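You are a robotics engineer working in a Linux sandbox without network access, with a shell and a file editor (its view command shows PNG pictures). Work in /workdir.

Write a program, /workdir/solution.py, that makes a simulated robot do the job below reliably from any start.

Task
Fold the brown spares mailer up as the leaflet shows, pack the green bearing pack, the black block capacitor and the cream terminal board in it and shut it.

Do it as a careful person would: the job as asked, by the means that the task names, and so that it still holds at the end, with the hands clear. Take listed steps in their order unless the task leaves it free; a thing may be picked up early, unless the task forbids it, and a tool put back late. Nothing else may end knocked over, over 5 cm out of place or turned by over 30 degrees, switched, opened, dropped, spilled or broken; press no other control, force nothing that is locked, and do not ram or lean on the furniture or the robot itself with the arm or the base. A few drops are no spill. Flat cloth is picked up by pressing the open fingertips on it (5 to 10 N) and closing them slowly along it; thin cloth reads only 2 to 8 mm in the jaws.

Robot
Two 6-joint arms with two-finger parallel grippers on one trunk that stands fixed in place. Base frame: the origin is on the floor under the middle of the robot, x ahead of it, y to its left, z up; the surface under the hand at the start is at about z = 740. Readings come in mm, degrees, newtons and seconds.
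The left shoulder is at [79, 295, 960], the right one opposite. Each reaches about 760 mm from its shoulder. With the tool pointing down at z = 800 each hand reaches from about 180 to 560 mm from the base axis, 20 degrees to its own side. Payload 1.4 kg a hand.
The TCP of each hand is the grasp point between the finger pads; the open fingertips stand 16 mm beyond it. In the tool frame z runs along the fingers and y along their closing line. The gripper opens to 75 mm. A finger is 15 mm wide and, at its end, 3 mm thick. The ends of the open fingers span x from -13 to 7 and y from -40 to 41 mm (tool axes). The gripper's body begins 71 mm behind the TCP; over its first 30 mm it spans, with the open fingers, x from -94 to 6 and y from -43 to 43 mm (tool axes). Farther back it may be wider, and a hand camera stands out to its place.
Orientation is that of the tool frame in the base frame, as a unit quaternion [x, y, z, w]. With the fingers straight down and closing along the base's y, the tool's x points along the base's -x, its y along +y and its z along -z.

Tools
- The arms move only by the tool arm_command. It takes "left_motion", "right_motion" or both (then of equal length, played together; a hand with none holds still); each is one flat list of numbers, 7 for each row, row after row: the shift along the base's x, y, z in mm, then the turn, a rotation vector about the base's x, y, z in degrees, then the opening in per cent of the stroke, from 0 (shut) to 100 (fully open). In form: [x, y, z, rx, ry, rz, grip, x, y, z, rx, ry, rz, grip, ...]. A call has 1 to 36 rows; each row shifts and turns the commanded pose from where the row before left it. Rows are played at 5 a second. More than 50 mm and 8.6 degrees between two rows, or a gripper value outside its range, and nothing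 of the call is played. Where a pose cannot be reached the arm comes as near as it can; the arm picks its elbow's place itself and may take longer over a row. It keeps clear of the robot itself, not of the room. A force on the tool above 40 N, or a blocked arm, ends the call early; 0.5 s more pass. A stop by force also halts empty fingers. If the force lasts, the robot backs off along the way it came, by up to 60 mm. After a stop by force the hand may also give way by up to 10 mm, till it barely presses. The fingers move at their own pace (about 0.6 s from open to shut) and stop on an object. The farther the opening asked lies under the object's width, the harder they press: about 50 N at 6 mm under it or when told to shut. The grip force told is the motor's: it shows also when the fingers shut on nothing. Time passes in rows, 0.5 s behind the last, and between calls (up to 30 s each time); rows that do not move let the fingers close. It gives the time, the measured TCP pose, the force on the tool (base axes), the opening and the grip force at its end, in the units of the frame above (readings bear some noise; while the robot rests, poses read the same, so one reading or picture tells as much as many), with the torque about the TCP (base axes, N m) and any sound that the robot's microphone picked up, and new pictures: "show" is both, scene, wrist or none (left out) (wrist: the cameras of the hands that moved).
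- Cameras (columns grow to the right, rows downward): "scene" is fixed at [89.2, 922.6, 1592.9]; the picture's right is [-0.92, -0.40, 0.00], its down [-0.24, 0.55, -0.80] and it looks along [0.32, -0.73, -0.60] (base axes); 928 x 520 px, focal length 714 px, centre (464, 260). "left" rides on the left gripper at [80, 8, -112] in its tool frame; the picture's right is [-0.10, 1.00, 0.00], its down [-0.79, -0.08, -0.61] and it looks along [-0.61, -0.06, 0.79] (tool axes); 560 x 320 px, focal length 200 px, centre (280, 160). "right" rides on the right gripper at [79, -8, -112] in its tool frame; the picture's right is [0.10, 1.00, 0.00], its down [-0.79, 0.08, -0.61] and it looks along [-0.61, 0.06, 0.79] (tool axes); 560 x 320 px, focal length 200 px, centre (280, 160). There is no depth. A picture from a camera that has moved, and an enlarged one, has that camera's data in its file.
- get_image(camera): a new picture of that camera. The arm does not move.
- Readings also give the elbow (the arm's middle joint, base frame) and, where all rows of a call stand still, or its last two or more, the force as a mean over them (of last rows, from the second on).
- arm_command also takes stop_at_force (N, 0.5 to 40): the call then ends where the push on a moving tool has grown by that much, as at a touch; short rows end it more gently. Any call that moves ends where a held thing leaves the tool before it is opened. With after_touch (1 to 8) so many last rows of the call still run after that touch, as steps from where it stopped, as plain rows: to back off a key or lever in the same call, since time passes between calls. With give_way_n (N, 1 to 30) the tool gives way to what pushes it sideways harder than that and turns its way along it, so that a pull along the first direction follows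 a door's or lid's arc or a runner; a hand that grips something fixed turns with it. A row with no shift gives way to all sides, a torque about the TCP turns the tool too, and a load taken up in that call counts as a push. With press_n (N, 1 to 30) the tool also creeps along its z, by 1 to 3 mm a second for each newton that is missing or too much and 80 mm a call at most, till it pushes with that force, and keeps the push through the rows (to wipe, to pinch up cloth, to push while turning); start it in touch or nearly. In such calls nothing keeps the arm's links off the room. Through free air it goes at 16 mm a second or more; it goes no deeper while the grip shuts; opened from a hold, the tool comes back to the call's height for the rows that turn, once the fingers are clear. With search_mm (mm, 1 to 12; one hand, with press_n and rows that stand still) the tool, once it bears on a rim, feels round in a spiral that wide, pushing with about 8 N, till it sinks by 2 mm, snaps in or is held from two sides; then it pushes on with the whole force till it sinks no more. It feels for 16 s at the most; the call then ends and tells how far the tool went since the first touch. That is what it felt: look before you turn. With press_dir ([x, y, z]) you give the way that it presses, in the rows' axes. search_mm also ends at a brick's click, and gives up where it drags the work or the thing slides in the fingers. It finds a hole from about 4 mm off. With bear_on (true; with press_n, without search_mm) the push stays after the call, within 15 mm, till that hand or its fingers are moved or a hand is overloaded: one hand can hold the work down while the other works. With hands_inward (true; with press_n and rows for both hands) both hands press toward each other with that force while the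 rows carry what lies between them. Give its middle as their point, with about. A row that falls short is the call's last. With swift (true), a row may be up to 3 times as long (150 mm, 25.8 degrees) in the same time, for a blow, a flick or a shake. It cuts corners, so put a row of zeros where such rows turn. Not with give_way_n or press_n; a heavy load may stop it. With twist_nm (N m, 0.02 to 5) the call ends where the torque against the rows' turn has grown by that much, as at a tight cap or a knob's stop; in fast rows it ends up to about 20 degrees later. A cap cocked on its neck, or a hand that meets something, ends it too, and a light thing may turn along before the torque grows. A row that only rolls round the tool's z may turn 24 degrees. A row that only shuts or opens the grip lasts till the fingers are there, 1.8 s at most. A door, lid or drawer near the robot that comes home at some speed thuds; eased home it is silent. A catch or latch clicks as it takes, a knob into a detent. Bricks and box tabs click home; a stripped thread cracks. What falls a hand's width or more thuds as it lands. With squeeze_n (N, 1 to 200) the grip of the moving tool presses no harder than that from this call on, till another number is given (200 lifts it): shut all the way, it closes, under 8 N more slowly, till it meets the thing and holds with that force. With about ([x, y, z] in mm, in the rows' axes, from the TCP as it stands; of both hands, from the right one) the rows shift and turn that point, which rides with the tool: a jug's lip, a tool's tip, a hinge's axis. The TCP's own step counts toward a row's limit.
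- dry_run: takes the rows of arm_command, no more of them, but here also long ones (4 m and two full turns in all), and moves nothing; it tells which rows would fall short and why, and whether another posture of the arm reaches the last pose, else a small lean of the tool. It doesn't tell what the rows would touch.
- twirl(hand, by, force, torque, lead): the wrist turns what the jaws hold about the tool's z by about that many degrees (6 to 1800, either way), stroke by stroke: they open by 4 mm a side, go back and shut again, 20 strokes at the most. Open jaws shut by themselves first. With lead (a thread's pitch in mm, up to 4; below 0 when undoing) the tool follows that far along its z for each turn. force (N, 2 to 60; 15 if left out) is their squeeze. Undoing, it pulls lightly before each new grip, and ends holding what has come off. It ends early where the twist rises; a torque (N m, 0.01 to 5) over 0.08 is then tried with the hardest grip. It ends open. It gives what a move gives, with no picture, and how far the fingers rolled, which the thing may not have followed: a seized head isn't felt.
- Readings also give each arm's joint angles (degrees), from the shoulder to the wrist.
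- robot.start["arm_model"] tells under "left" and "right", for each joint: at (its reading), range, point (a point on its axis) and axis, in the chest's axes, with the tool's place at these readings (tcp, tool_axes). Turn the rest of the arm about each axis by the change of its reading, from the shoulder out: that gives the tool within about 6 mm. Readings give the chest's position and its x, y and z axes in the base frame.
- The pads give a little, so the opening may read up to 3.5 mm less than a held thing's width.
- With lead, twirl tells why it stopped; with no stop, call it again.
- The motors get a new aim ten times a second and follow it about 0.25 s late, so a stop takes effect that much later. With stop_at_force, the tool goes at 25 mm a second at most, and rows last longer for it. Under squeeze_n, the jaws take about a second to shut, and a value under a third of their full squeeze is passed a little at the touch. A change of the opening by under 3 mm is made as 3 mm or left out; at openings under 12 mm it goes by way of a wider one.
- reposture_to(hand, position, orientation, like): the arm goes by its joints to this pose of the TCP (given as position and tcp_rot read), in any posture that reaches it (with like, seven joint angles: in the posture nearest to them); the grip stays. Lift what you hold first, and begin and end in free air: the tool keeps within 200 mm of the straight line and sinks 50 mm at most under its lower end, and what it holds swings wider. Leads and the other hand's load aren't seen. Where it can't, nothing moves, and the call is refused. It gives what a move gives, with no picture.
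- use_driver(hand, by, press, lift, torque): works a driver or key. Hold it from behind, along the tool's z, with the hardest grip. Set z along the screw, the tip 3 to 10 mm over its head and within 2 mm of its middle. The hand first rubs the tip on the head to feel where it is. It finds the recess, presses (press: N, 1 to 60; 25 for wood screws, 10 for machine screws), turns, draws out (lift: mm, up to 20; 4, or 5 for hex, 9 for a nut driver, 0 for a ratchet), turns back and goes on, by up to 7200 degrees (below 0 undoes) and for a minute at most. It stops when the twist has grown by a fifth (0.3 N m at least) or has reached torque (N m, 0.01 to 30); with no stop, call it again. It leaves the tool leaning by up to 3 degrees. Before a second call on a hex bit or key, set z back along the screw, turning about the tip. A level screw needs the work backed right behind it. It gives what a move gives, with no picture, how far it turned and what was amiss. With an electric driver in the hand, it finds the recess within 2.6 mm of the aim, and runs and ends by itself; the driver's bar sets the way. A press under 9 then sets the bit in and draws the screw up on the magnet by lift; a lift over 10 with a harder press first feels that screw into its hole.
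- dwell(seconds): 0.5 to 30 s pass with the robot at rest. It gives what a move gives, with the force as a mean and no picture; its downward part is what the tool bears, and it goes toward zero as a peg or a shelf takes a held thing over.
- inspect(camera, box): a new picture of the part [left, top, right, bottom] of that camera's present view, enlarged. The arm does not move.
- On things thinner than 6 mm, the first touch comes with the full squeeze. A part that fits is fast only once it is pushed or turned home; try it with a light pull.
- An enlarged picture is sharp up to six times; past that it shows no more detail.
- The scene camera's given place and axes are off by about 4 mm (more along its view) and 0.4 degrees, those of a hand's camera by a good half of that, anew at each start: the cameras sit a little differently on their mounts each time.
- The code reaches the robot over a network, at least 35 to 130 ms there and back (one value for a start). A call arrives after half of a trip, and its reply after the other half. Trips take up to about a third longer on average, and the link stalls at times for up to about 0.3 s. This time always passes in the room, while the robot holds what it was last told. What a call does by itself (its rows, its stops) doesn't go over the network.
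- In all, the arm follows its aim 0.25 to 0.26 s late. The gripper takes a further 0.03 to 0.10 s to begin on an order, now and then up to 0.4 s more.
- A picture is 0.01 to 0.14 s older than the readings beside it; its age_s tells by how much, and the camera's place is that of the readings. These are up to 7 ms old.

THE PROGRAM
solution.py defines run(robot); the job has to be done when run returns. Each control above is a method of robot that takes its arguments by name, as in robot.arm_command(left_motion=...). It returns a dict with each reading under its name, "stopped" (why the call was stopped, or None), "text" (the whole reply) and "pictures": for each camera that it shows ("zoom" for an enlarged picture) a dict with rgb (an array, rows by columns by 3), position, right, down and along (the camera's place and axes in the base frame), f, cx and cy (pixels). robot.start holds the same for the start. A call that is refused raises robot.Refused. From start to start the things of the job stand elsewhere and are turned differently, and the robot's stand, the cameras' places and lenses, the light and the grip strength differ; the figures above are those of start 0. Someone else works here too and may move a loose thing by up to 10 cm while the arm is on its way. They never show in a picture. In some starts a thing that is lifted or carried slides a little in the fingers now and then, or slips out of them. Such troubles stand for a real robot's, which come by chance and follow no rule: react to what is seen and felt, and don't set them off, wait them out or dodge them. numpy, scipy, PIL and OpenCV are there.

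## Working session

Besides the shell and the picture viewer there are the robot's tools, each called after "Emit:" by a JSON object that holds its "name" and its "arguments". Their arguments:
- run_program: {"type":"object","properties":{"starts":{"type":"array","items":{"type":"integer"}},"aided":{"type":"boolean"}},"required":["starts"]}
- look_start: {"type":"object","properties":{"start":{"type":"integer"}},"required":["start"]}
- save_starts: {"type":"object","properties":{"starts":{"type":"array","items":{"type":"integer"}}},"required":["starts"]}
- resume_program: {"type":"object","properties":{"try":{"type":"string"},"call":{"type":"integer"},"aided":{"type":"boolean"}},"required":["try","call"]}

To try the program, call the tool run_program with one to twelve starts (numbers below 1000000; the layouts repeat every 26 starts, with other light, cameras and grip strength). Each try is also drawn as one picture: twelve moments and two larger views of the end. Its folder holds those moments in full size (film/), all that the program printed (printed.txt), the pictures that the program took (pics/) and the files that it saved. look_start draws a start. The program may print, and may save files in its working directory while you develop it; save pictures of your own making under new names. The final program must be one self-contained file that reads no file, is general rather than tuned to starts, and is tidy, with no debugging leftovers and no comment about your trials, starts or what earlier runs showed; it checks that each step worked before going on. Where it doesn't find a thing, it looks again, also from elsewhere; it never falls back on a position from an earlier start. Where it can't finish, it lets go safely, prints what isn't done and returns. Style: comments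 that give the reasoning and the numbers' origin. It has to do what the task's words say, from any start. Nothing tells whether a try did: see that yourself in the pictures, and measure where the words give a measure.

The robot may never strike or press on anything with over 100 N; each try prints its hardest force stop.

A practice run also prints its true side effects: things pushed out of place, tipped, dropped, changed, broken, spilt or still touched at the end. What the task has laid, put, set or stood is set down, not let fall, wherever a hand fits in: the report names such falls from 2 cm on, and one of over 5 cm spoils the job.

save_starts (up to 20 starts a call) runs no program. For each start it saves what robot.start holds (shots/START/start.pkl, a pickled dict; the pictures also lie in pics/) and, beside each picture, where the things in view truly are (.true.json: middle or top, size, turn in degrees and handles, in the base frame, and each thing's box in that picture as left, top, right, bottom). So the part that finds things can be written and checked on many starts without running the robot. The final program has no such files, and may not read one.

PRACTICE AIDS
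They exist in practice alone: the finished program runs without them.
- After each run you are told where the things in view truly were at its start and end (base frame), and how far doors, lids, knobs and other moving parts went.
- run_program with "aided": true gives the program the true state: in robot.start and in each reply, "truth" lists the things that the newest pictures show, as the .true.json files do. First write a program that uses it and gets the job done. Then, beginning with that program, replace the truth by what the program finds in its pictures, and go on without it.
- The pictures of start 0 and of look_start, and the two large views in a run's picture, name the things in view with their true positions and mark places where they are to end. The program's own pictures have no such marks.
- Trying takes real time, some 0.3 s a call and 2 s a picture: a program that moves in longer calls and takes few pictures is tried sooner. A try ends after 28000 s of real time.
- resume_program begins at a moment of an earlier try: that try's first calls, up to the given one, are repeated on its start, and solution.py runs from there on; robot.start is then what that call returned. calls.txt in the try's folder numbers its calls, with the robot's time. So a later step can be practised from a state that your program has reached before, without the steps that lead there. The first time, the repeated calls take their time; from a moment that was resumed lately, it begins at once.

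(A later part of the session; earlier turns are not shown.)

```bash
cd /workdir; ls; wc -l src/*.py
```

```text
__pycache__
b.sh
exp
lg.sh
m.py
mk.sh
mock
pics
runs
shots
solution.py
src
start0
t
tmp
trace.pkl
zm.py
    81 src/a_base.py
   357 src/b_arm.py
   123 src/c_mailer.py
   429 src/d_sight.py
   106 src/dev.py
   205 src/f_watch.py
   306 src/g_parts.py
   131 src/h_place.py
   186 src/k_fold.py
   155 src/l_walls.py
   171 src/m_sides.py
   241 src/n_lid.py
  2491 total
```

```bash
cd /workdir; cat src/a_base.py src/b_arm.py
```

```text
"""Fold the spares mailer as its leaflet shows, pack the three parts and shut it.

Units are mm, degrees and newtons. The mailer's own frame has its origin on the table under the
middle of the base panel, x to the right, y toward the lid and z up.
"""
import copy
import re
from contextlib import suppress
from itertools import product

import cv2
import numpy as np
from scipy.optimize import least_squares, lsq_linear
from scipy.spatial.transform import Rotation

X, Y, Z = np.eye(3)
TABLE = 740.0
CARD = 3.0

# Hues as (log red/green, log green/blue), less the table's, which takes out a camera's colour cast,
# and how far pixels of that hue scatter about it.
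BARE = (0.02, 0), (0.22, 0.11)
BROWN = (0.51, 0.17), (0.2, 0.17)
GREEN = (-0.3, 0.3), (0.4, 0.2)
PALE_GREEN = (0, 0.14), (0.22, 0.1)
GREY = (0.32, -0.08), (0.2, 0.11)
CREAM = (0.35, 0.05), (0.16, 0.1)
BRASS = (0.55, 0.65), (0.25, 0.45)


class Stuck(Exception):
    """A step can't be completed."""


def unit(v):
    return np.asarray(v, float) / np.linalg.norm(v)


def cos(angle):
    return np.cos(np.radians(angle))


def sin(angle):
    return np.sin(np.radians(angle))


def wrap(angle, period=360):
    return (angle + period / 2) % period - period / 2


def heading(angle):
    """A way in the table's plane as a complex number, as places in that plane often are here."""
    return np.exp(1j * np.radians(angle))


def turn(axis, angle):
    """Matrix of a turn about a unit axis."""
    x, y, z = axis
    cross = np.array([[0, -z, y], [z, 0, -x], [-y, x, 0]])
    return np.eye(3) + sin(angle) * cross + (1 - cos(angle)) * cross @ cross


def rotvec(matrix):
    return Rotation.from_matrix(matrix).as_rotvec(degrees=True)


def spin(vector):
    return Rotation.from_rotvec(vector, degrees=True).as_matrix()


def attitude(along, camera):
    """Tool axes with the fingers pointing `along` and the camera's side (the fingers' straight
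    edge, tool x) as near to `camera` as that allows."""
    z = unit(along)
    y = unit(np.cross(z, camera))
    return np.column_stack([np.cross(y, z), y, z])


def camera_axes(picture):
    given = np.column_stack([picture["right"], picture["down"], picture["along"]])
    return Rotation.from_matrix(given).as_matrix()

# ------------------------------------------------------------------------------------- the arms

JOINTS = [0, 1, 3, 4, 5, 6]     # the readings list a seventh joint, which is fixed
TIP = np.array([0, 0, 16.0])    # the fingertips' middle, from the TCP
OPEN = 75.0
# Each joint is a spring toward its aim, in N m per radian, and lags by its friction, in degrees
# when it moves down or up its range. Both were identified from aims against readings.
STIFFNESS = np.array([80, 80, 80, 10, 10, 10.0])
FRICTION = np.array([[-0.45, -1.65, -0.75, -1.1, -0.8, -0.8], [0.45, 1.15, 0.85, 0.8, 0.8, 0.8]])
# What the motors' readings don't show, identified with the hand cameras: a link trails its motor by
# the gear's play, and sags by so many degrees for each 100 mm of lever that the hand's weight has.
PLAY = np.array([0.15, 0.05, 0.04, 0.09, 0.08, 0.07])
SAG = np.array([0, 0.12, 0.13, 0.39, 0.70, 0.27])
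HAND_MIDDLE = np.array([-35, 0, -95.0])
# A finger's outline in the tool's axes, from its tip: its back edge (its straight edge is at x = 5),
# its thickness and z. Measured on pictures, like the gripper's body and the camera's cube.
FINGER = [(-8, 2.5, 0), (-33, 7, -31), (-61, 18, -59), (-95, 23, -69), (-95, 23, -80)]
BODY = np.array([(x, y, z) for x in (-97, 4) for y in (-43, 43) for z in (-117, -87)])
CAMERA = np.array([(x, y, z) for x in (70, 96) for y in (-20, 20) for z in (-147, -121)])
WRIST = np.array([(x, y, z) for x in (-75, -15) for y in (-30, 30) for z in range(-260, -116, 24)])
STAND = (180, 880)      # the front and the top of the plate that carries the arms, with 10 mm to spare


def fingers(gap, margin=0):
    return [np.array([(x, side * y, z + margin) for back, thick, z in FINGER for x in (back - margin, 5 + margin)
                      for y in (gap / 2 - margin, gap / 2 + thick + margin)]) for side in (-1, 1)]


class OutOfReach(Stuck):
    pass


class Stopped(Stuck):
    pass


def lowest(axes):
    """How far the lowest corner of the shut fingertips lies below their middle."""
    return -min(axes[2] @ [x, y, 0] for x in (-8, 5) for y in (-2.5, 2.5))


class Arm:
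    """One arm: its kinematics, its calibration and the rows that it has yet to play.

    All poses are those of the fingertips' middle. The joints are soft, so a pose is turned into
    joint angles, the lag of friction and the give under a wanted push are added to these, and the
    pose that this gives is what the robot is told.
    """

    def __init__(self, start, name):
        self.name = name
        self.side = 1 if name == "right" else -1
        model = start["arm_model"][name]
        chest = np.array([0, 0, round(start["chest position"][2], -1)])
        self.at = np.array(model["at"])[JOINTS]
        self.low, self.high = np.array(model["range"])[JOINTS].T + [[1], [-1]]
        self.points = np.array(model["point"])[JOINTS] + chest
        self.axes = np.array([unit(model["axis"][j]) for j in JOINTS])
        self.tcp = np.array(model["tcp"]) + chest
        self.tool = Rotation.from_matrix(np.array(model["tool_axes"]).T).as_matrix()
        self.offset = np.zeros(6)       # true joint angles less their readings
        self.shift = np.zeros(3)        # true place of the arm's foot less the model's
        self.tilt = np.zeros(2)         # true turn of the foot about x and y
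        self.mount = np.zeros(6)        # true place and turn of the camera, in its own axes
        self.friction = FRICTION.copy()
        self.gap, self.heading = OPEN, np.zeros(6)
        self.source = None      # the pose in which it took up the part that it holds
        self.read(start)
        self.restart()
        (p, axes, _), picture = self.chain(self.told, TIP), start["pictures"][name]
        self.lens = axes.T @ (picture["position"] - p), axes.T @ camera_axes(picture)

    def restart(self):
        """Take the measured posture as the commanded one."""
        self.sent, self.heading = self.told, np.zeros(6)
        self.cancel()

    def cancel(self):
        """Drop the queued rows."""
        self.aim, self.wanted, self.push, self.rows = self.sent, self.q, np.zeros(6), []

    def read(self, reply):
        """Joint angles are told to 0.1 degree; the TCP's position (0.1 mm) sharpens them."""
        q = np.array(reply[self.name + "_joint angles"])[JOINTS]
        p, _, jacobian = self.chain(q)
        system = np.vstack([np.eye(6) / 0.04, np.radians(jacobian[:3]) / 0.1])
        miss = np.r_[np.zeros(6), (reply[self.name + "_position"] - p) / 0.1]
        self.told = q + np.linalg.lstsq(system, miss, rcond=None)[0]
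        self.q = self.told - PLAY * self.heading
        self.opening = reply[self.name + "_finger_gap"]

    def chain(self, q, point=np.zeros(3)):
        """Position, axes and Jacobian of a point of the tool in the robot's own model."""
        axes, origin = np.eye(3), np.zeros(3)
        pivots, lines = [], []
        for pivot, axis, angle in zip(self.points, self.axes, q - self.at):
            pivots.append(axes @ pivot + origin)
            lines.append(axes @ axis)
            axes = axes @ turn(axis, angle)
            origin = pivots[-1] - axes @ pivot
        p = axes @ (self.tcp + self.tool @ point) + origin
        lines = np.array(lines)
        return p, axes @ self.tool, np.vstack([np.cross(lines, p - pivots).T, lines.T])

    def true_chain(self, q):
        """The fingertips' position, axes and Jacobian with all the arm's errors allowed for."""
        lever = -self.chain(q, HAND_MIDDLE)[2][2]
        p, axes, jacobian = self.chain(q + self.offset + SAG * lever / 100, TIP)
        foot, tilt = self.points[0], turn(X, self.tilt[0]) @ turn(Y, self.tilt[1])
        return foot + self.shift + tilt @ (p - foot), tilt @ axes, jacobian

    def pose(self, q=None):
        """Where the fingertips truly are in this posture (the present one if none)."""
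        return self.true_chain(self.q if q is None else q)[:2]

    def camera(self, q=None):
        """The true place and axes of this hand's camera."""
        (p, axes), (place, lens) = self.pose(q), self.lens
        return p + axes @ (place + lens @ self.mount[:3]), axes @ lens @ spin(self.mount[3:])

    def hand(self):
        """The fingers and the gripper's body as they stand now, each by its corners."""
        p, axes = self.pose()
        return [p + solid @ axes.T for solid in (*fingers(self.opening, 1.5), BODY, WRIST)]

    def solve(self, p, axes, q=None, spare=2, lax=12):
        """The posture in which the fingertips truly have this pose, or None. Every joint keeps some
        degrees to spare for friction and pushing; to that end the hand may lean by `lax` degrees."""
        if q is None:
            out = p - self.points[0]
            q = np.array([np.degrees(np.arctan2(out[1], out[0])), 30, 90, 45, 90, 0.0])
        low, high, weight = self.low + spare, self.high - spare, np.repeat([1, 25], 3)
        low[2] = 26 + spare     # the elbow is straight at 14 degrees, and can't be steered near there
        for count in range(30):
            here, now, jacobian = self.true_chain(q)
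            miss = np.r_[p - here, np.radians(rotvec(axes @ now.T))]
            system = np.vstack([jacobian * weight[:, None], (1 + count / 2) * np.eye(6)]) * np.pi / 180
            bounds = np.clip([low - q, high - q], [[-25], [-24]], [[24], [25]])
            step = lsq_linear(system, np.r_[weight * miss, np.zeros(6)], bounds, "bvls").x
            if np.abs(step).max() < 0.02:
                break
            q = q + step
        return q if np.linalg.norm(miss[:3]) < 1 and np.degrees(np.linalg.norm(miss[3:])) < lax else None

    def reaches(self, p, axes, spare=4):
        """Whether the hand takes just this pose with ease, and is clear of the robot's stand in it."""
        hand = p + np.vstack([BODY, CAMERA, WRIST]) @ axes.T
        if (hand[:, [0, 2]] < STAND).all(1).any():
            return False
        return self.solve(p, axes, spare=spare, lax=0.5) is not None

    def give(self, q, push):
        """How far the aim must lead the joints for a force and moment (N mm) at the fingertips."""
        jacobian = self.chain(q + self.offset, TIP)[2]
        return np.degrees(jacobian.T @ push / 1000 / STIFFNESS)

    def firmest(self):
        """The hardest push down in the posture last queued. Where the joints trail their aims by
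        13 degrees in all, the robot stops the arm as blocked; a quarter less is safe."""
        return 9.8 / np.linalg.norm(self.give(self.wanted, np.r_[Z, 0, 0, 0]))

    def digs(self, p, axes, way):
        """How much the arm's give lowers fingertips that are dragged this way along the table, for
        each mm that the same force would press them down. Near 1 they jam."""
        q = self.solve(p, axes)
        down = self.chain(q + self.offset, TIP)[2][2]
        return (down @ self.give(q, np.r_[way, 0, 0, 0])) / (down @ self.give(q, np.r_[Z, 0, 0, 0]))

    def step(self, q, push):
        """Queue one posture; a joint that moves is led by its friction."""
        change = q - self.wanted
        moves = np.abs(change) > np.where(np.sign(change) == self.heading, 0, 0.15)
        self.heading = np.where(moves, np.sign(change), self.heading)
        self.wanted = np.where(moves, q, self.wanted)
        lag = np.where(self.heading > 0, self.friction[1], self.friction[0]) * (self.heading != 0)
        self.push = push
        self.command(self.wanted + lag + self.give(q, push))

    def split(self, first, last, gap):
        """The rows from one aim to the next, within a row's limits of 50 mm and 8.6 degrees."""
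        (p0, axes0, _), (p1, axes1, _) = self.chain(first), self.chain(last)
        size = max(np.linalg.norm(p1 - p0) / 46, np.linalg.norm(rotvec(axes1 @ axes0.T)) / 8)
        return [(between, gap) for between in np.linspace(first, last, int(size) + 2)[1:]]

    def command(self, aim):
        aim = np.clip(aim, self.low, self.high)
        self.rows += self.split(self.aim, aim, self.gap)
        self.aim = aim

    def motion(self, count):
        """The next rows in the robot's form: shifts and turns from the last commanded pose."""
        flat = []
        for aim, gap in self.wait(count - len(self.rows)).rows[:count]:
            (p0, axes0, _), (p1, axes1, _) = self.chain(self.sent), self.chain(aim)
            flat += [*(p1 - p0), *rotvec(axes1 @ axes0.T), np.clip(gap / OPEN, 0, 1) * 100]
            self.sent = aim
        return [float(v) for v in flat]

    def resume(self):
        """Lead from the measured posture back to the queued rows."""
        self.sent = self.told
        self.rows[:1] = self.split(self.told, *(self.rows or [(self.aim, self.gap)])[0])

    def to(self, p=None, axes=None, gap=None, push=(0, 0, 0), speed=120, by=0):
        """Queue a straight move to a pose (or `by` a shift), ending with that push."""
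        p0, axes0 = self.pose(self.wanted)
        p = (p0 if p is None else p) + by
        twist = np.zeros(3) if axes is None else rotvec(axes @ axes0.T)
        push0, push = self.push, np.r_[push, 0, 0, 0][:6]
        self.gap = self.gap if gap is None else gap
        count = 1 + int(max(np.linalg.norm(p - p0) * 5 / speed, np.linalg.norm(twist) / 7,
                            np.linalg.norm((push - push0)[:3]) / 4))
        for part in np.arange(1, count + 1) / count:
            q = self.solve(p0 + (p - p0) * part, spin(twist * part) @ axes0, self.wanted)
            if q is None:
                raise OutOfReach(f"the {self.name} hand can't reach {np.round(p)}")
            self.step(q, push0 + (push - push0) * part)
        return self

    def swing(self, p, axes, gap=None):
        """Queue a move by the joints, for free air: it never runs into a joint's limit."""
        goal = self.solve(p, axes)
        if goal is None:
            raise OutOfReach(f"the {self.name} hand can't reach {np.round(p)}")
        return self.posture(goal, gap)

    def posture(self, goal, gap=None):
        """Queue a move to these joint angles that doesn't dip on its way."""
        self.gap = self.gap if gap is None else gap
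        (p0, axes0), (p, axes) = self.pose(self.wanted), self.pose(np.array(goal))
        count = 1 + int(max(np.linalg.norm(p - p0) / 40, np.linalg.norm(rotvec(axes @ axes0.T)) / 7,
                            np.abs(goal - self.wanted).max() / 9))
        for q, height in zip(np.linspace(self.wanted, goal, count + 1)[1:],
                             np.linspace(p0[2], p[2], count + 1)[1:]):
            here, now = self.pose(q)
            raised = self.solve(np.r_[here[:2], height], now, q) if here[2] < height - 3 else None
            self.step(q if raised is None else raised, np.zeros(6))
        return self

    def back(self, distance, gap=None):
        """Queue a move back along the fingers."""
        return self.to(by=-distance * self.pose(self.wanted)[1][:, 2], gap=gap)

    def wait(self, rows=1, gap=None):
        self.gap = self.gap if gap is None else gap
        self.rows += [(self.aim, self.gap)] * rows
        return self

    def across(self):
        """How far the fingertips, as last queued, are beyond the line 60 mm short of the middle."""
        return self.side * self.pose(self.wanted)[0][1] + 60

    def miss(self):
        return self.pose(self.wanted)[0] - self.pose()[0]

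    def learn_friction(self):
        """At the end of a move in free air a joint's lag is its friction."""
        for joint in np.flatnonzero(self.heading):
            way = self.heading[joint]
            lag = way * np.clip(way * (self.aim[joint] - self.q[joint]), 0.1, 2.8)
            self.friction[int(way > 0), joint] += 0.3 * (lag - self.friction[int(way > 0), joint])

    def correct(self):
        """Queue a nudge against what the fingertips miss. The shoulder and elbow stick most, so
        the lighter joints take the larger share; each one that moves is led by its friction."""
        give = self.give(self.wanted, self.push)
        lag = self.aim - self.q - give
        jacobian = np.radians(self.chain(self.q + self.offset, TIP)[2][:3])
        share = np.array([1, 0.25, 0.5, 1, 1, 0.3])
        shared = jacobian * share
        step = 0.5 * (self.wanted - self.q)
        step += share * np.linalg.solve(shared.T @ shared + 0.05 * np.eye(6),
                                        shared.T @ (self.miss() - jacobian @ step))
        moves = np.abs(step) * np.linalg.norm(jacobian, axis=0) > 0.35
        lead = np.where(step > 0, self.friction[1], self.friction[0])
        loaded = (np.sign(step) == np.sign(lag)) & (np.abs(lag) > 0.8 * np.abs(lead))
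        self.heading = np.where(moves, np.sign(step), self.heading)
        self.command(np.where(moves, self.q + step + np.where(loaded, lag, 0.85 * lead) + give,
                              self.aim))


class Rig:
    """Both arms, and the calls that play their queued rows."""

    def __init__(self, robot):
        self.robot = robot
        self.left, self.right = Arm(robot.start, "left"), Arm(robot.start, "right")
        self.arms = (self.left, self.right)
        self.reply = robot.start
        self.clicks = 0
        self.astray = False     # whether a commanded pose may differ from the one that was sent

    def other(self, arm):
        return self.left if arm is self.right else self.right

    def take(self, reply):
        self.reply = reply
        self.clicks += sum(line.count("click") for line in reply["text"].splitlines() if "heard" in line)
        for arm in self.arms:
            arm.read(reply)
        return reply

    def meet(self):
        """Let the arm with fewer queued rows wait for the other."""
        count = max(len(arm.rows) for arm in self.arms)
        for arm in self.arms:
            arm.wait(count - len(arm.rows))

    def play(self, **options):
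        """Play the queued rows of both arms together, 36 to a call.

        Card that slides between the open jaws counts as a held thing lost. Such a stop drops
        the commanded poses of both arms, so they are taken up again and the rest is played.
        """
        while busy := [arm for arm in self.arms if arm.rows]:
            count = min(36, max(len(arm.rows) for arm in busy))
            motions = {arm.name + "_motion": arm.motion(count) for arm in busy}
            stop = self.take(self.robot.arm_command(**motions, **options))["stopped"]
            self.astray |= bool(stop)
            if stop and "left the tool" not in stop:
                for arm in self.arms:
                    arm.restart()
                raise Stopped(stop)
            row = re.search(r"row (\d+)", stop or "")
            for arm in self.arms:
                del arm.rows[:int(row[1]) - 1 if row else count]
                if stop:
                    arm.resume()
            short = re.findall(r"short by ([\d.]+) mm and ([\d.]+) degrees", self.reply["text"])
            if any(float(way) > 2 or float(angle) > 1 for way, angle in short):
                self.astray = True
                raise Stopped("an arm fell short of its pose")

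    def regain(self, posture):
        """After a stop, go to a posture by the robot's own planner: that sets the commanded poses
        anew. Where it finds no way, the measured poses stand in for them till the next time."""
        with suppress(self.robot.Refused):
            for arm in sorted(self.arms, key=Arm.across, reverse=True) if self.astray else ():
                p, axes, _ = arm.chain(np.array(posture))
                self.take(self.robot.reposture_to(
                    hand=arm.name, position=p.tolist(), like=np.insert(posture, 2, 0).tolist(),
                    orientation=Rotation.from_matrix(axes).as_quat().tolist()))
                arm.sent, arm.heading = np.array(posture, float), np.zeros(6)
                arm.cancel()
            self.astray = False

    def settle(self, arm, within=1.5, tries=3):
        """Play the rows and bring this hand, which is in free air, to where it is wanted."""
        self.play()
        arm.learn_friction()
        for _ in range(tries):
            if np.linalg.norm(arm.miss()) < within:
                break
            arm.correct()
            self.play()
```

```bash
cd /workdir; cat src/k_fold.py src/l_walls.py
```

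```text
# ------------------------------------------------------------------- what all the folds share

# A crease yields at a nearly constant moment, in N mm for each mm of its length. Held for 5 s and
# let go, it keeps 0.57 of the angle that it was bent to. So a panel that has to stand upright by
# itself is first bent to 140 degrees or more.
YIELD = 1.15


class Folder(Placer):
    def fold(self, creases, step, *details, also={}):
        """Do a step, with more effort each time, till the pictures show that it worked. `creases`
        gives the angle that each is expected to keep and the least that will do; `also` tells
        what the step does to others."""
        expected = also | {name: usual for name, (usual, _) in creases.items()}
        for effort in range(5):
            self.recentre(effort)
            self.attempt(step, *details, effort)
            self.look(expected, list(creases))
            if not (short := [name for name, (_, least) in creases.items() if self.box.angles[name] < least]):
                return
            print('RETRY', short); save(self, f'retry{self.robot.n}')  #d
        raise Stuck(f"the {short[0]} did not stay folded")

    def recentre(self, effort):
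        """Bring the mailer back into both hands' reach if it has slid or been moved. After a
        failed try it has to lie twice as near its place."""
        for count in range(3):
            (x, y), angles = self.box.centre, self.box.angles
            slack = 0.5 if effort and not count else 1
            straight = abs(y) < 34 * slack and abs(wrap(self.box.yaw + 90)) < 9 * slack
            if angles["back wall"] < 10 and not (straight and abs(x - self.goal.real) < 25):
                self.place_blank()
            elif angles["back wall"] > 60 > angles["front wall"] and x < HOME - 8:
                self.attempt(self.tow, self.left)
            elif angles["front wall"] > 60 and angles["lid"] < 10 and not (straight and abs(x - HOME - 6) < 16 * slack):
                self.attempt(self.drag, self.left if y > 0 else self.right)
            else:
                return
            self.look()

    def tow(self, arm):
        """Push the mailer away from the robot by the foot of its back wall."""
        f = self.box.frame(arm)
        axes = f.aim((-0.15, 0.85, -1), X)
        start = f.at(0, 25, CARD + 6) + lowest(axes) * Z
        arm.swing(start + f.way(0, -25, 70), axes, 0).to(start)
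        self.settle(arm, 2)
        arm.to(start + f.way(0, 25, 0), speed=50)
        arm.to(by=(HOME + 3 - self.box.centre[0]) * X, push=X, speed=50).wait(1)
        arm.to(by=f.way(0, -15, 8)).to(by=f.way(0, -35, 75))

    def drag(self, arm):
        """Pinch the front wall beside its notch and draw the mailer home."""
        f, home = self.box.frame(arm), Frame((HOME + 2, 0), -90, arm.side)
        along, grip = (-0.3, 0, -1), (38, -WALL - 42 * cos(self.box.angles["front wall"]), 42)
        self.give_room(arm)
        arm.swing(f.at(*grip) + 80 * Z, f.aim(along, X), 40).to(f.at(*grip) + 28 * Z)
        self.settle(arm, 3)
        arm.to(f.at(*grip), speed=60).wait(4, 0)
        self.play(squeeze_n=15)
        arm.to(home.at(38, -WALL, 42), home.aim(along, X), speed=50).wait(2).wait(2, 30).to(by=80 * Z)
        self.play(squeeze_n=200)

    def prise(self, arm, crease, out, width, top, effort, least_lean=0):
        """Start a flap that lies flat on the table, so that a fingertip fits under it.

        The open jaws straddle it: one fingertip slides on the table up to its rim, the other then
        bears on the card behind the crease. They close gently, and a quick roll about the second,
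        up to the angle `top`, carries the rim up by friction. The crease keeps a third of that.
        """
        f = self.box.frame(arm)
        rim = f.at(*crease, 0) + width * f.way(*out)
        out, ahead = f.way(*out), f.way(out[1], out[0], 0)
        behind = OPEN - width

        def across(roll):
            return out * cos(roll) + Z * sin(roll)

        def pose(pivot, roll, lean, gap=OPEN):
            axes = attitude(across(roll - 90) * cos(lean) + ahead * sin(lean), -ahead)
            return pivot + 5 * sin(lean) * Z + across(roll) * gap / 2, axes

        def borne(push, roll, offset):
            """A push that is borne so far inward of the jaws' middle."""
            return np.r_[push, np.cross(-offset * across(roll), push)]

        def outer_tip():
            """How far it is beyond the rim, and over the table."""
            p, axes = arm.pose()
            tip = p + axes[:, 1] * np.sign(axes[:, 1] @ out) * OPEN / 2 - rim
            return tip @ out, tip[2] - 5 * sin(lean)

        # Rolled back by 7 degrees, the hand lands on its outer fingertip alone, 6 mm off the rim.
        pivot = rim + 6 * out - OPEN * across(-7)
        lean = next((lean for lean in range(least_lean, 41, 5)
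                     if all(arm.reaches(*pose(pivot, roll, lean)) for roll in (-7, top))), 40)
        p, axes = pose(pivot, -7, lean)
        arm.swing(p + 50 * Z - 20 * ahead, axes, OPEN).to(p + 8 * Z, speed=80)
        force = min(18 + 2 * min(effort, 2), arm.firmest())
        self.settle(arm)
        arm.to(p - Z, speed=30).to(push=borne(-3 * Z, -7, -OPEN / 2))
        self.play()
        print('lean', lean, 'force %.1f' % force, 'landed %.1f %.1f' % outer_tip())  #d
        down = 2 * Z * (outer_tip()[1] > -3.5)      # else the rim is beyond the table's edge
        for count in range(1, 8):
            if outer_tip()[0] < -1.5:
                break
            arm.to(p - 4 * count * out, push=borne(-down - 2 * out, -7, -OPEN / 2))
            self.play()
        print('slid', count, '%.1f %.1f' % outer_tip())  #d
        pivot = rim + (outer_tip()[0] - OPEN) * out + CARD * Z
        arm.wanted = arm.q
        arm.to(*pose(pivot, -3, lean), push=-4 * Z).to(push=borne(-force * Z, -3, 0.35 * OPEN))
        self.play()
        arm.wait(4, 68)
        self.play(squeeze_n=0.7 * force)    # any harder, and the inner fingertip slides
        print('gap', arm.opening, 'miss', arm.miss())  #d
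        for roll in np.linspace(0, top, 7)[1:]:
            gap = np.sqrt(width ** 2 - (behind * sin(roll)) ** 2) + behind * cos(roll)
            arm.to(*pose(pivot, roll, lean, gap), gap=50, push=borne(-force * Z, roll, gap / 2))
        arm.wait(1)
        self.probe(arm, 'rolled')  #d
        self.play()
        arm.wait(2, OPEN).to().to(by=5 * out + 15 * Z).to(p + 60 * Z - 20 * ahead, axes)
        self.play(squeeze_n=200)

    def press(self, arm, p, axes, force):
        """Queue the shut fingertips down on the card at p."""
        p = p + lowest(axes) * Z
        arm.swing(p + 75 * Z, axes, 0).to(p + 6 * Z).to(p, speed=30)
        arm.to(push=-min(force, arm.firmest()) * Z)

    def hold(self, holder, x, y, along, camera, force=14):
        """The mailer weighs half a newton, and a long crease takes 4 N at its panel's end: one hand
        has to hold the base down while the other folds."""
        f = self.box.frame(holder)
        self.press(holder, f.at(x, y, CARD), f.aim(along, camera), force)

    def release(self, arm):
        """Queue both hands away from the mailer, the holding one last."""
        holder = self.other(arm)
        self.lift(arm, 130)
        self.meet()
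        arm.posture(REST, OPEN)
        holder.to().to(by=90 * unit(Z - holder.pose(holder.wanted)[1][:, 2])).posture(REST, OPEN)

    def slip_under(self, arm, entry, inside, axes, drag=1.5, gap=0):
        """Slide the lower fingertip under a prised flap, from `entry` on the table to `inside`.

        A tilted finger that is pushed along the table digs in, so it feels the table first and
        then keeps 1.5 to 3 mm above it.
        """
        level = lowest(axes) * Z + gap / 2 * axes[:, 1] * np.sign(axes[2, 1])
        arm.swing(entry + level + 55 * Z, axes, gap).to(entry + level + 7 * Z)
        self.settle(arm, 2.5)
        arm.to(entry + level - Z, speed=40).to(push=-4 * Z)
        self.play()
        felt = arm.pose()[0][2] + 0.7 - TABLE - level[2]    # 4 N bend the arm by 0.7 mm unseen
        print('felt %.1f' % felt)  #d
        if felt > -5:                                       # else the entry lies beyond the table's edge
            level += felt * Z
        arm.to(entry + level + 1.5 * Z)
        self.settle(arm, 1.2)
        arm.to(inside + level + (1.5 + np.linalg.norm(inside - entry) / 20) * Z, speed=50,
               push=drag * unit(inside - entry))
        self.probe(arm, 'under')  #d
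        self.play()

    def insist(self, arm, seconds):
        """Push harder till the fingertips are where they are wanted, and stay: a crease that is
        held takes more set."""
        self.play()
        for _ in range(3):
            way = unit(arm.push[:3])
            short = arm.miss() @ way
            if short < 1.8:
                break
            arm.to(push=arm.push[:3] + way * min(3, 0.3 * short))
            self.play()
        self.probe(arm, 'flat')  #d
        self.dwell(seconds)

    def dwell(self, seconds):
        self.play()
        self.take(self.robot.dwell(seconds=seconds))

# ------------------------------------------------- the front and back walls, and their ears


class WallFolder(Folder):
    def walls(self):
        """The front wall is prised first, since the hand that does it needs the room over the back
        wall. The back wall has no rim of its own: it is raised by a wing of the lid."""
        self.fold({"front wall": (16, 9)}, self.prise_front, self.right)
        arm = min(self.arms, key=lambda arm: np.linalg.norm(self.box.frame(arm).at(100, 174, 0) - arm.points[0]))
        save(self, 'prised')  #d
        self.fold({SIDES[arm.side] + "lid wing": (17, 9)}, self.prise_wing, arm)
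        save(self, 'wing')  #d
        self.fold({"back wall": (27, 19)}, self.lift_lid, arm)
        self.fold({"back wall": (80, 65)}, self.crease_back, arm)
        save(self, 'back')  #d
        # Bent right over, the front wall splays its ears on the side panels.
        self.fold({"front wall": (88, 80)}, self.crease_front, self.right,
                  also={side + "front ear": -18 for side in SIDES.values()})
        save(self, 'walls')  #d

    def prise_front(self, arm, effort):
        self.prise(arm, (45, -WALL), -Y, 57.8, 34 + 2 * effort, effort)

    def prise_wing(self, arm, effort):
        self.prise(arm, (WING, 174), X, 48.8, 30 + 2 * effort, effort)

    def lift_lid(self, arm, effort):
        """Pinch the prised wing and carry the lid up about the back wall's crease, which keeps
        some 27 of those 60 degrees."""
        f = self.box.frame(arm)
        axes = f.aim((-cos(35) * cos(26), cos(35) * sin(26), -sin(35)), -Y)
        hinge, line = f.at(0, WALL, CARD / 2), np.cross(f.way(0, 1, 0), Z)
        pinch = f.at(WING + 22 * cos(38), 178, CARD / 2 + 22 * sin(38))

        def carry(angle, push):
            arm.to(hinge + turn(line, angle) @ (pinch - hinge), turn(line, 0.85 * angle) @ axes,
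                   push=turn(line, angle) @ Z * push, speed=100)

        self.hold(self.other(arm), 10, -3, (-0.4, 0.3, -1), X)
        self.slip_under(arm, f.at(138, 174, 0), f.at(104, 178, 0), axes, drag=0.5, gap=36)
        arm.to(pinch, gap=0, speed=30).wait(4)
        self.play(squeeze_n=20)
        self.probe(arm, 'wing held')  #d
        for angle in np.linspace(0, 60 + 2 * effort, 7)[1:]:
            carry(angle, 2)
        arm.wait(5)
        self.probe(arm, 'lifted')  #d
        for angle in (50, 40, 30):
            carry(angle, 0)
        self.play()
        arm.wait(3, 30).back(55)
        self.play(squeeze_n=200)
        self.release(arm)

    def crease_back(self, arm, effort):
        """The shut fingers come in from the side under the lid and sweep it upright. Then they drop
        below the lid's crease and bend the wall alone over the base."""
        f = self.box.frame(arm)
        top, low = 140 + 3 * effort, min(self.box.angles["back wall"], 80) - 14

        def pose(angle, radius, x, rise, bearing):
            """The fingertips 6 mm behind the wall at this angle; rise and bearing are the hand's."""
            p = f.at(x, WALL + radius * cos(angle) + 6 * sin(angle), CARD / 2 + radius * sin(angle) - 6 * cos(angle))
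            return p, f.aim((-cos(rise) * cos(bearing), cos(rise) * sin(bearing), -sin(rise)), -Y)

        self.hold(self.other(arm), 10, -3, (-0.15, 0.85, -1), X)
        entry, axes = pose(low, 78, 165, 27, 10)
        arm.swing(entry + f.way(15, 0, 50), axes, 0).to(entry)
        self.settle(arm, 2.5)
        arm.to(*pose(low, 78, 100, 27, 10)).to(*pose(low + 1, 76, 62, 27, 10))
        for angle, *rest in ((30, 74, 62, 25, 6), (48, 73, 64, 23, 0), (66, 72, 66, 22, -5),
                             (84, 70, 66, 22, -8), (88, 42, 66, 22, -8)):
            if angle > low:
                arm.to(*pose(angle, *rest), push=2 * f.way(0, -sin(angle), cos(angle)))
        for angle in np.linspace(100, top, 6):
            arm.to(*pose(angle, 44, 66, 26, 0), push=angle / 30 * f.way(0, -sin(angle), cos(angle)))
        self.insist(arm, 8)
        for angle in np.linspace(top, 68, 5)[1:]:
            arm.to(*pose(angle, 40, 66, 22, 0))
        arm.to(by=f.way(85, 0, 15))
        self.release(arm)

    def crease_front(self, arm, effort):
        """The shut fingertips lift the prised wall by its rim and bend it over the base."""
        f, x = self.box.frame(arm), 40
        now, top = self.box.angles["front wall"], 149 + min(effort, 3)

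        def axes(angle):
            """The hand leans out of the way of the wall and of the holding hand."""
            return f.aim((-np.interp(angle, [30, 100], [0.2, 0.7]), np.interp(angle, [20, 75], [0.52, 0.85]), -1), X)

        def arc(angle, radius):
            return f.at(x, -WALL - radius * cos(angle) - 5 * sin(angle),
                        CARD / 2 + radius * sin(angle) - 5 * cos(angle))

        self.hold(self.other(arm), 25, 16, (-0.7, 0.16, -1), X, 20)
        if now < 40:
            self.slip_under(arm, f.at(x, -121, 0), f.at(x, -112, 0), axes(0), drag=0)
            # The wall's angle, and the fingertips' y and z while its rim rides on them.
            for angle, y, z in ((20, -111.5, 9), (32, -107.5, 20), (45, -99, 31), (60, -86, 41),
                                (75, -73, 47), (90, -61, 49)):
                square, along = f.way(0, sin(angle), cos(angle)), f.way(0, cos(angle), -sin(angle))
                arm.to(f.at(x, y, z), axes(angle), speed=60,
                       push=(2.2 + angle / 35) * square + max(0, 1.5 - angle / 50) * along)
            self.probe(arm, 'upright')  #d
        else:
            arm.swing(arc(now - 15, 42) + f.way(0, -15, 60), axes(now - 15), 0).to(arc(now - 15, 42))
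            self.settle(arm, 3)
        for angle in np.r_[np.arange(now, 95, 12) if now >= 40 else [], np.linspace(102, top, 5)]:
            force = np.clip((angle - now) / 10, 0, 5)
            arm.to(arc(angle, 46 if now < 40 else 42), axes(angle), push=force * f.way(0, sin(angle), cos(angle)))
        self.insist(arm, 9)
        for angle in np.linspace(top, 70, 5)[1:]:
            arm.to(arc(angle, 44))
        self.release(arm)

    def hold_inside(self, holder):
        """Over a side wall that is up, the hand stands straighter to keep its body off it."""
        up = self.box.angles[SIDES[holder.side] + "outer wall"] > 25
        self.hold(holder, 20 if up else 28, -8, (-0.1 if up else -0.3, 0.52, -1), -Y)

    def fold_ears(self, arm, effort):
        """The hand comes down well out to the side, clear of the lid and its wing."""
        f = self.box.frame(arm)
        self.hold_inside(self.other(arm))
        arm.swing(f.at(215, 0, 75), f.aim((-cos(21), 0.1, -sin(21)), -Y), 0)
        for end, ear in ((1, "back ear"), (-1, "front ear")):
            if self.box.angles[SIDES[arm.side] + ear] < 68:
                self.fold_ear(arm, end)
        self.release(arm)

    def fold_ear(self, arm, end):
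        """Sweep the back (1) or the front (-1) ear round to 155 degrees, which leaves it at 86. The
        fingertips keep well over its lower edge, which rises where its wall leans, and sink at the
        end, so that their friction draws the wall upright."""
        f = self.box.frame(arm)
        bearing = 16 if end > 0 else 5
        axes = f.aim((-cos(21) * cos(bearing), cos(21) * sin(bearing), -sin(21)), -Y)

        def arc(angle, radius=38):
            return f.at(EAR + radius * cos(angle) + 8 * sin(angle),
                        end * (WALL - radius * sin(angle) + 8 * cos(angle)),
                        np.interp(angle, [0, 90, 155], [34, 33, 22]))

        start = arc(-36, 44)
        arm.to(start + f.way(50, 0, 10), axes, speed=160).to(start + f.way(35, 0, 0))
        self.settle(arm, 3)
        arm.to(start)
        for angle in np.linspace(0, 155, 9):
            arm.to(arc(angle), push=angle / 200 * f.way(-sin(angle), -end * cos(angle), 0))
        self.insist(arm, 5)
        for angle in (130, 105, 80):
            arm.to(arc(angle))
        arm.to(by=f.way(60, 0, 10))
```

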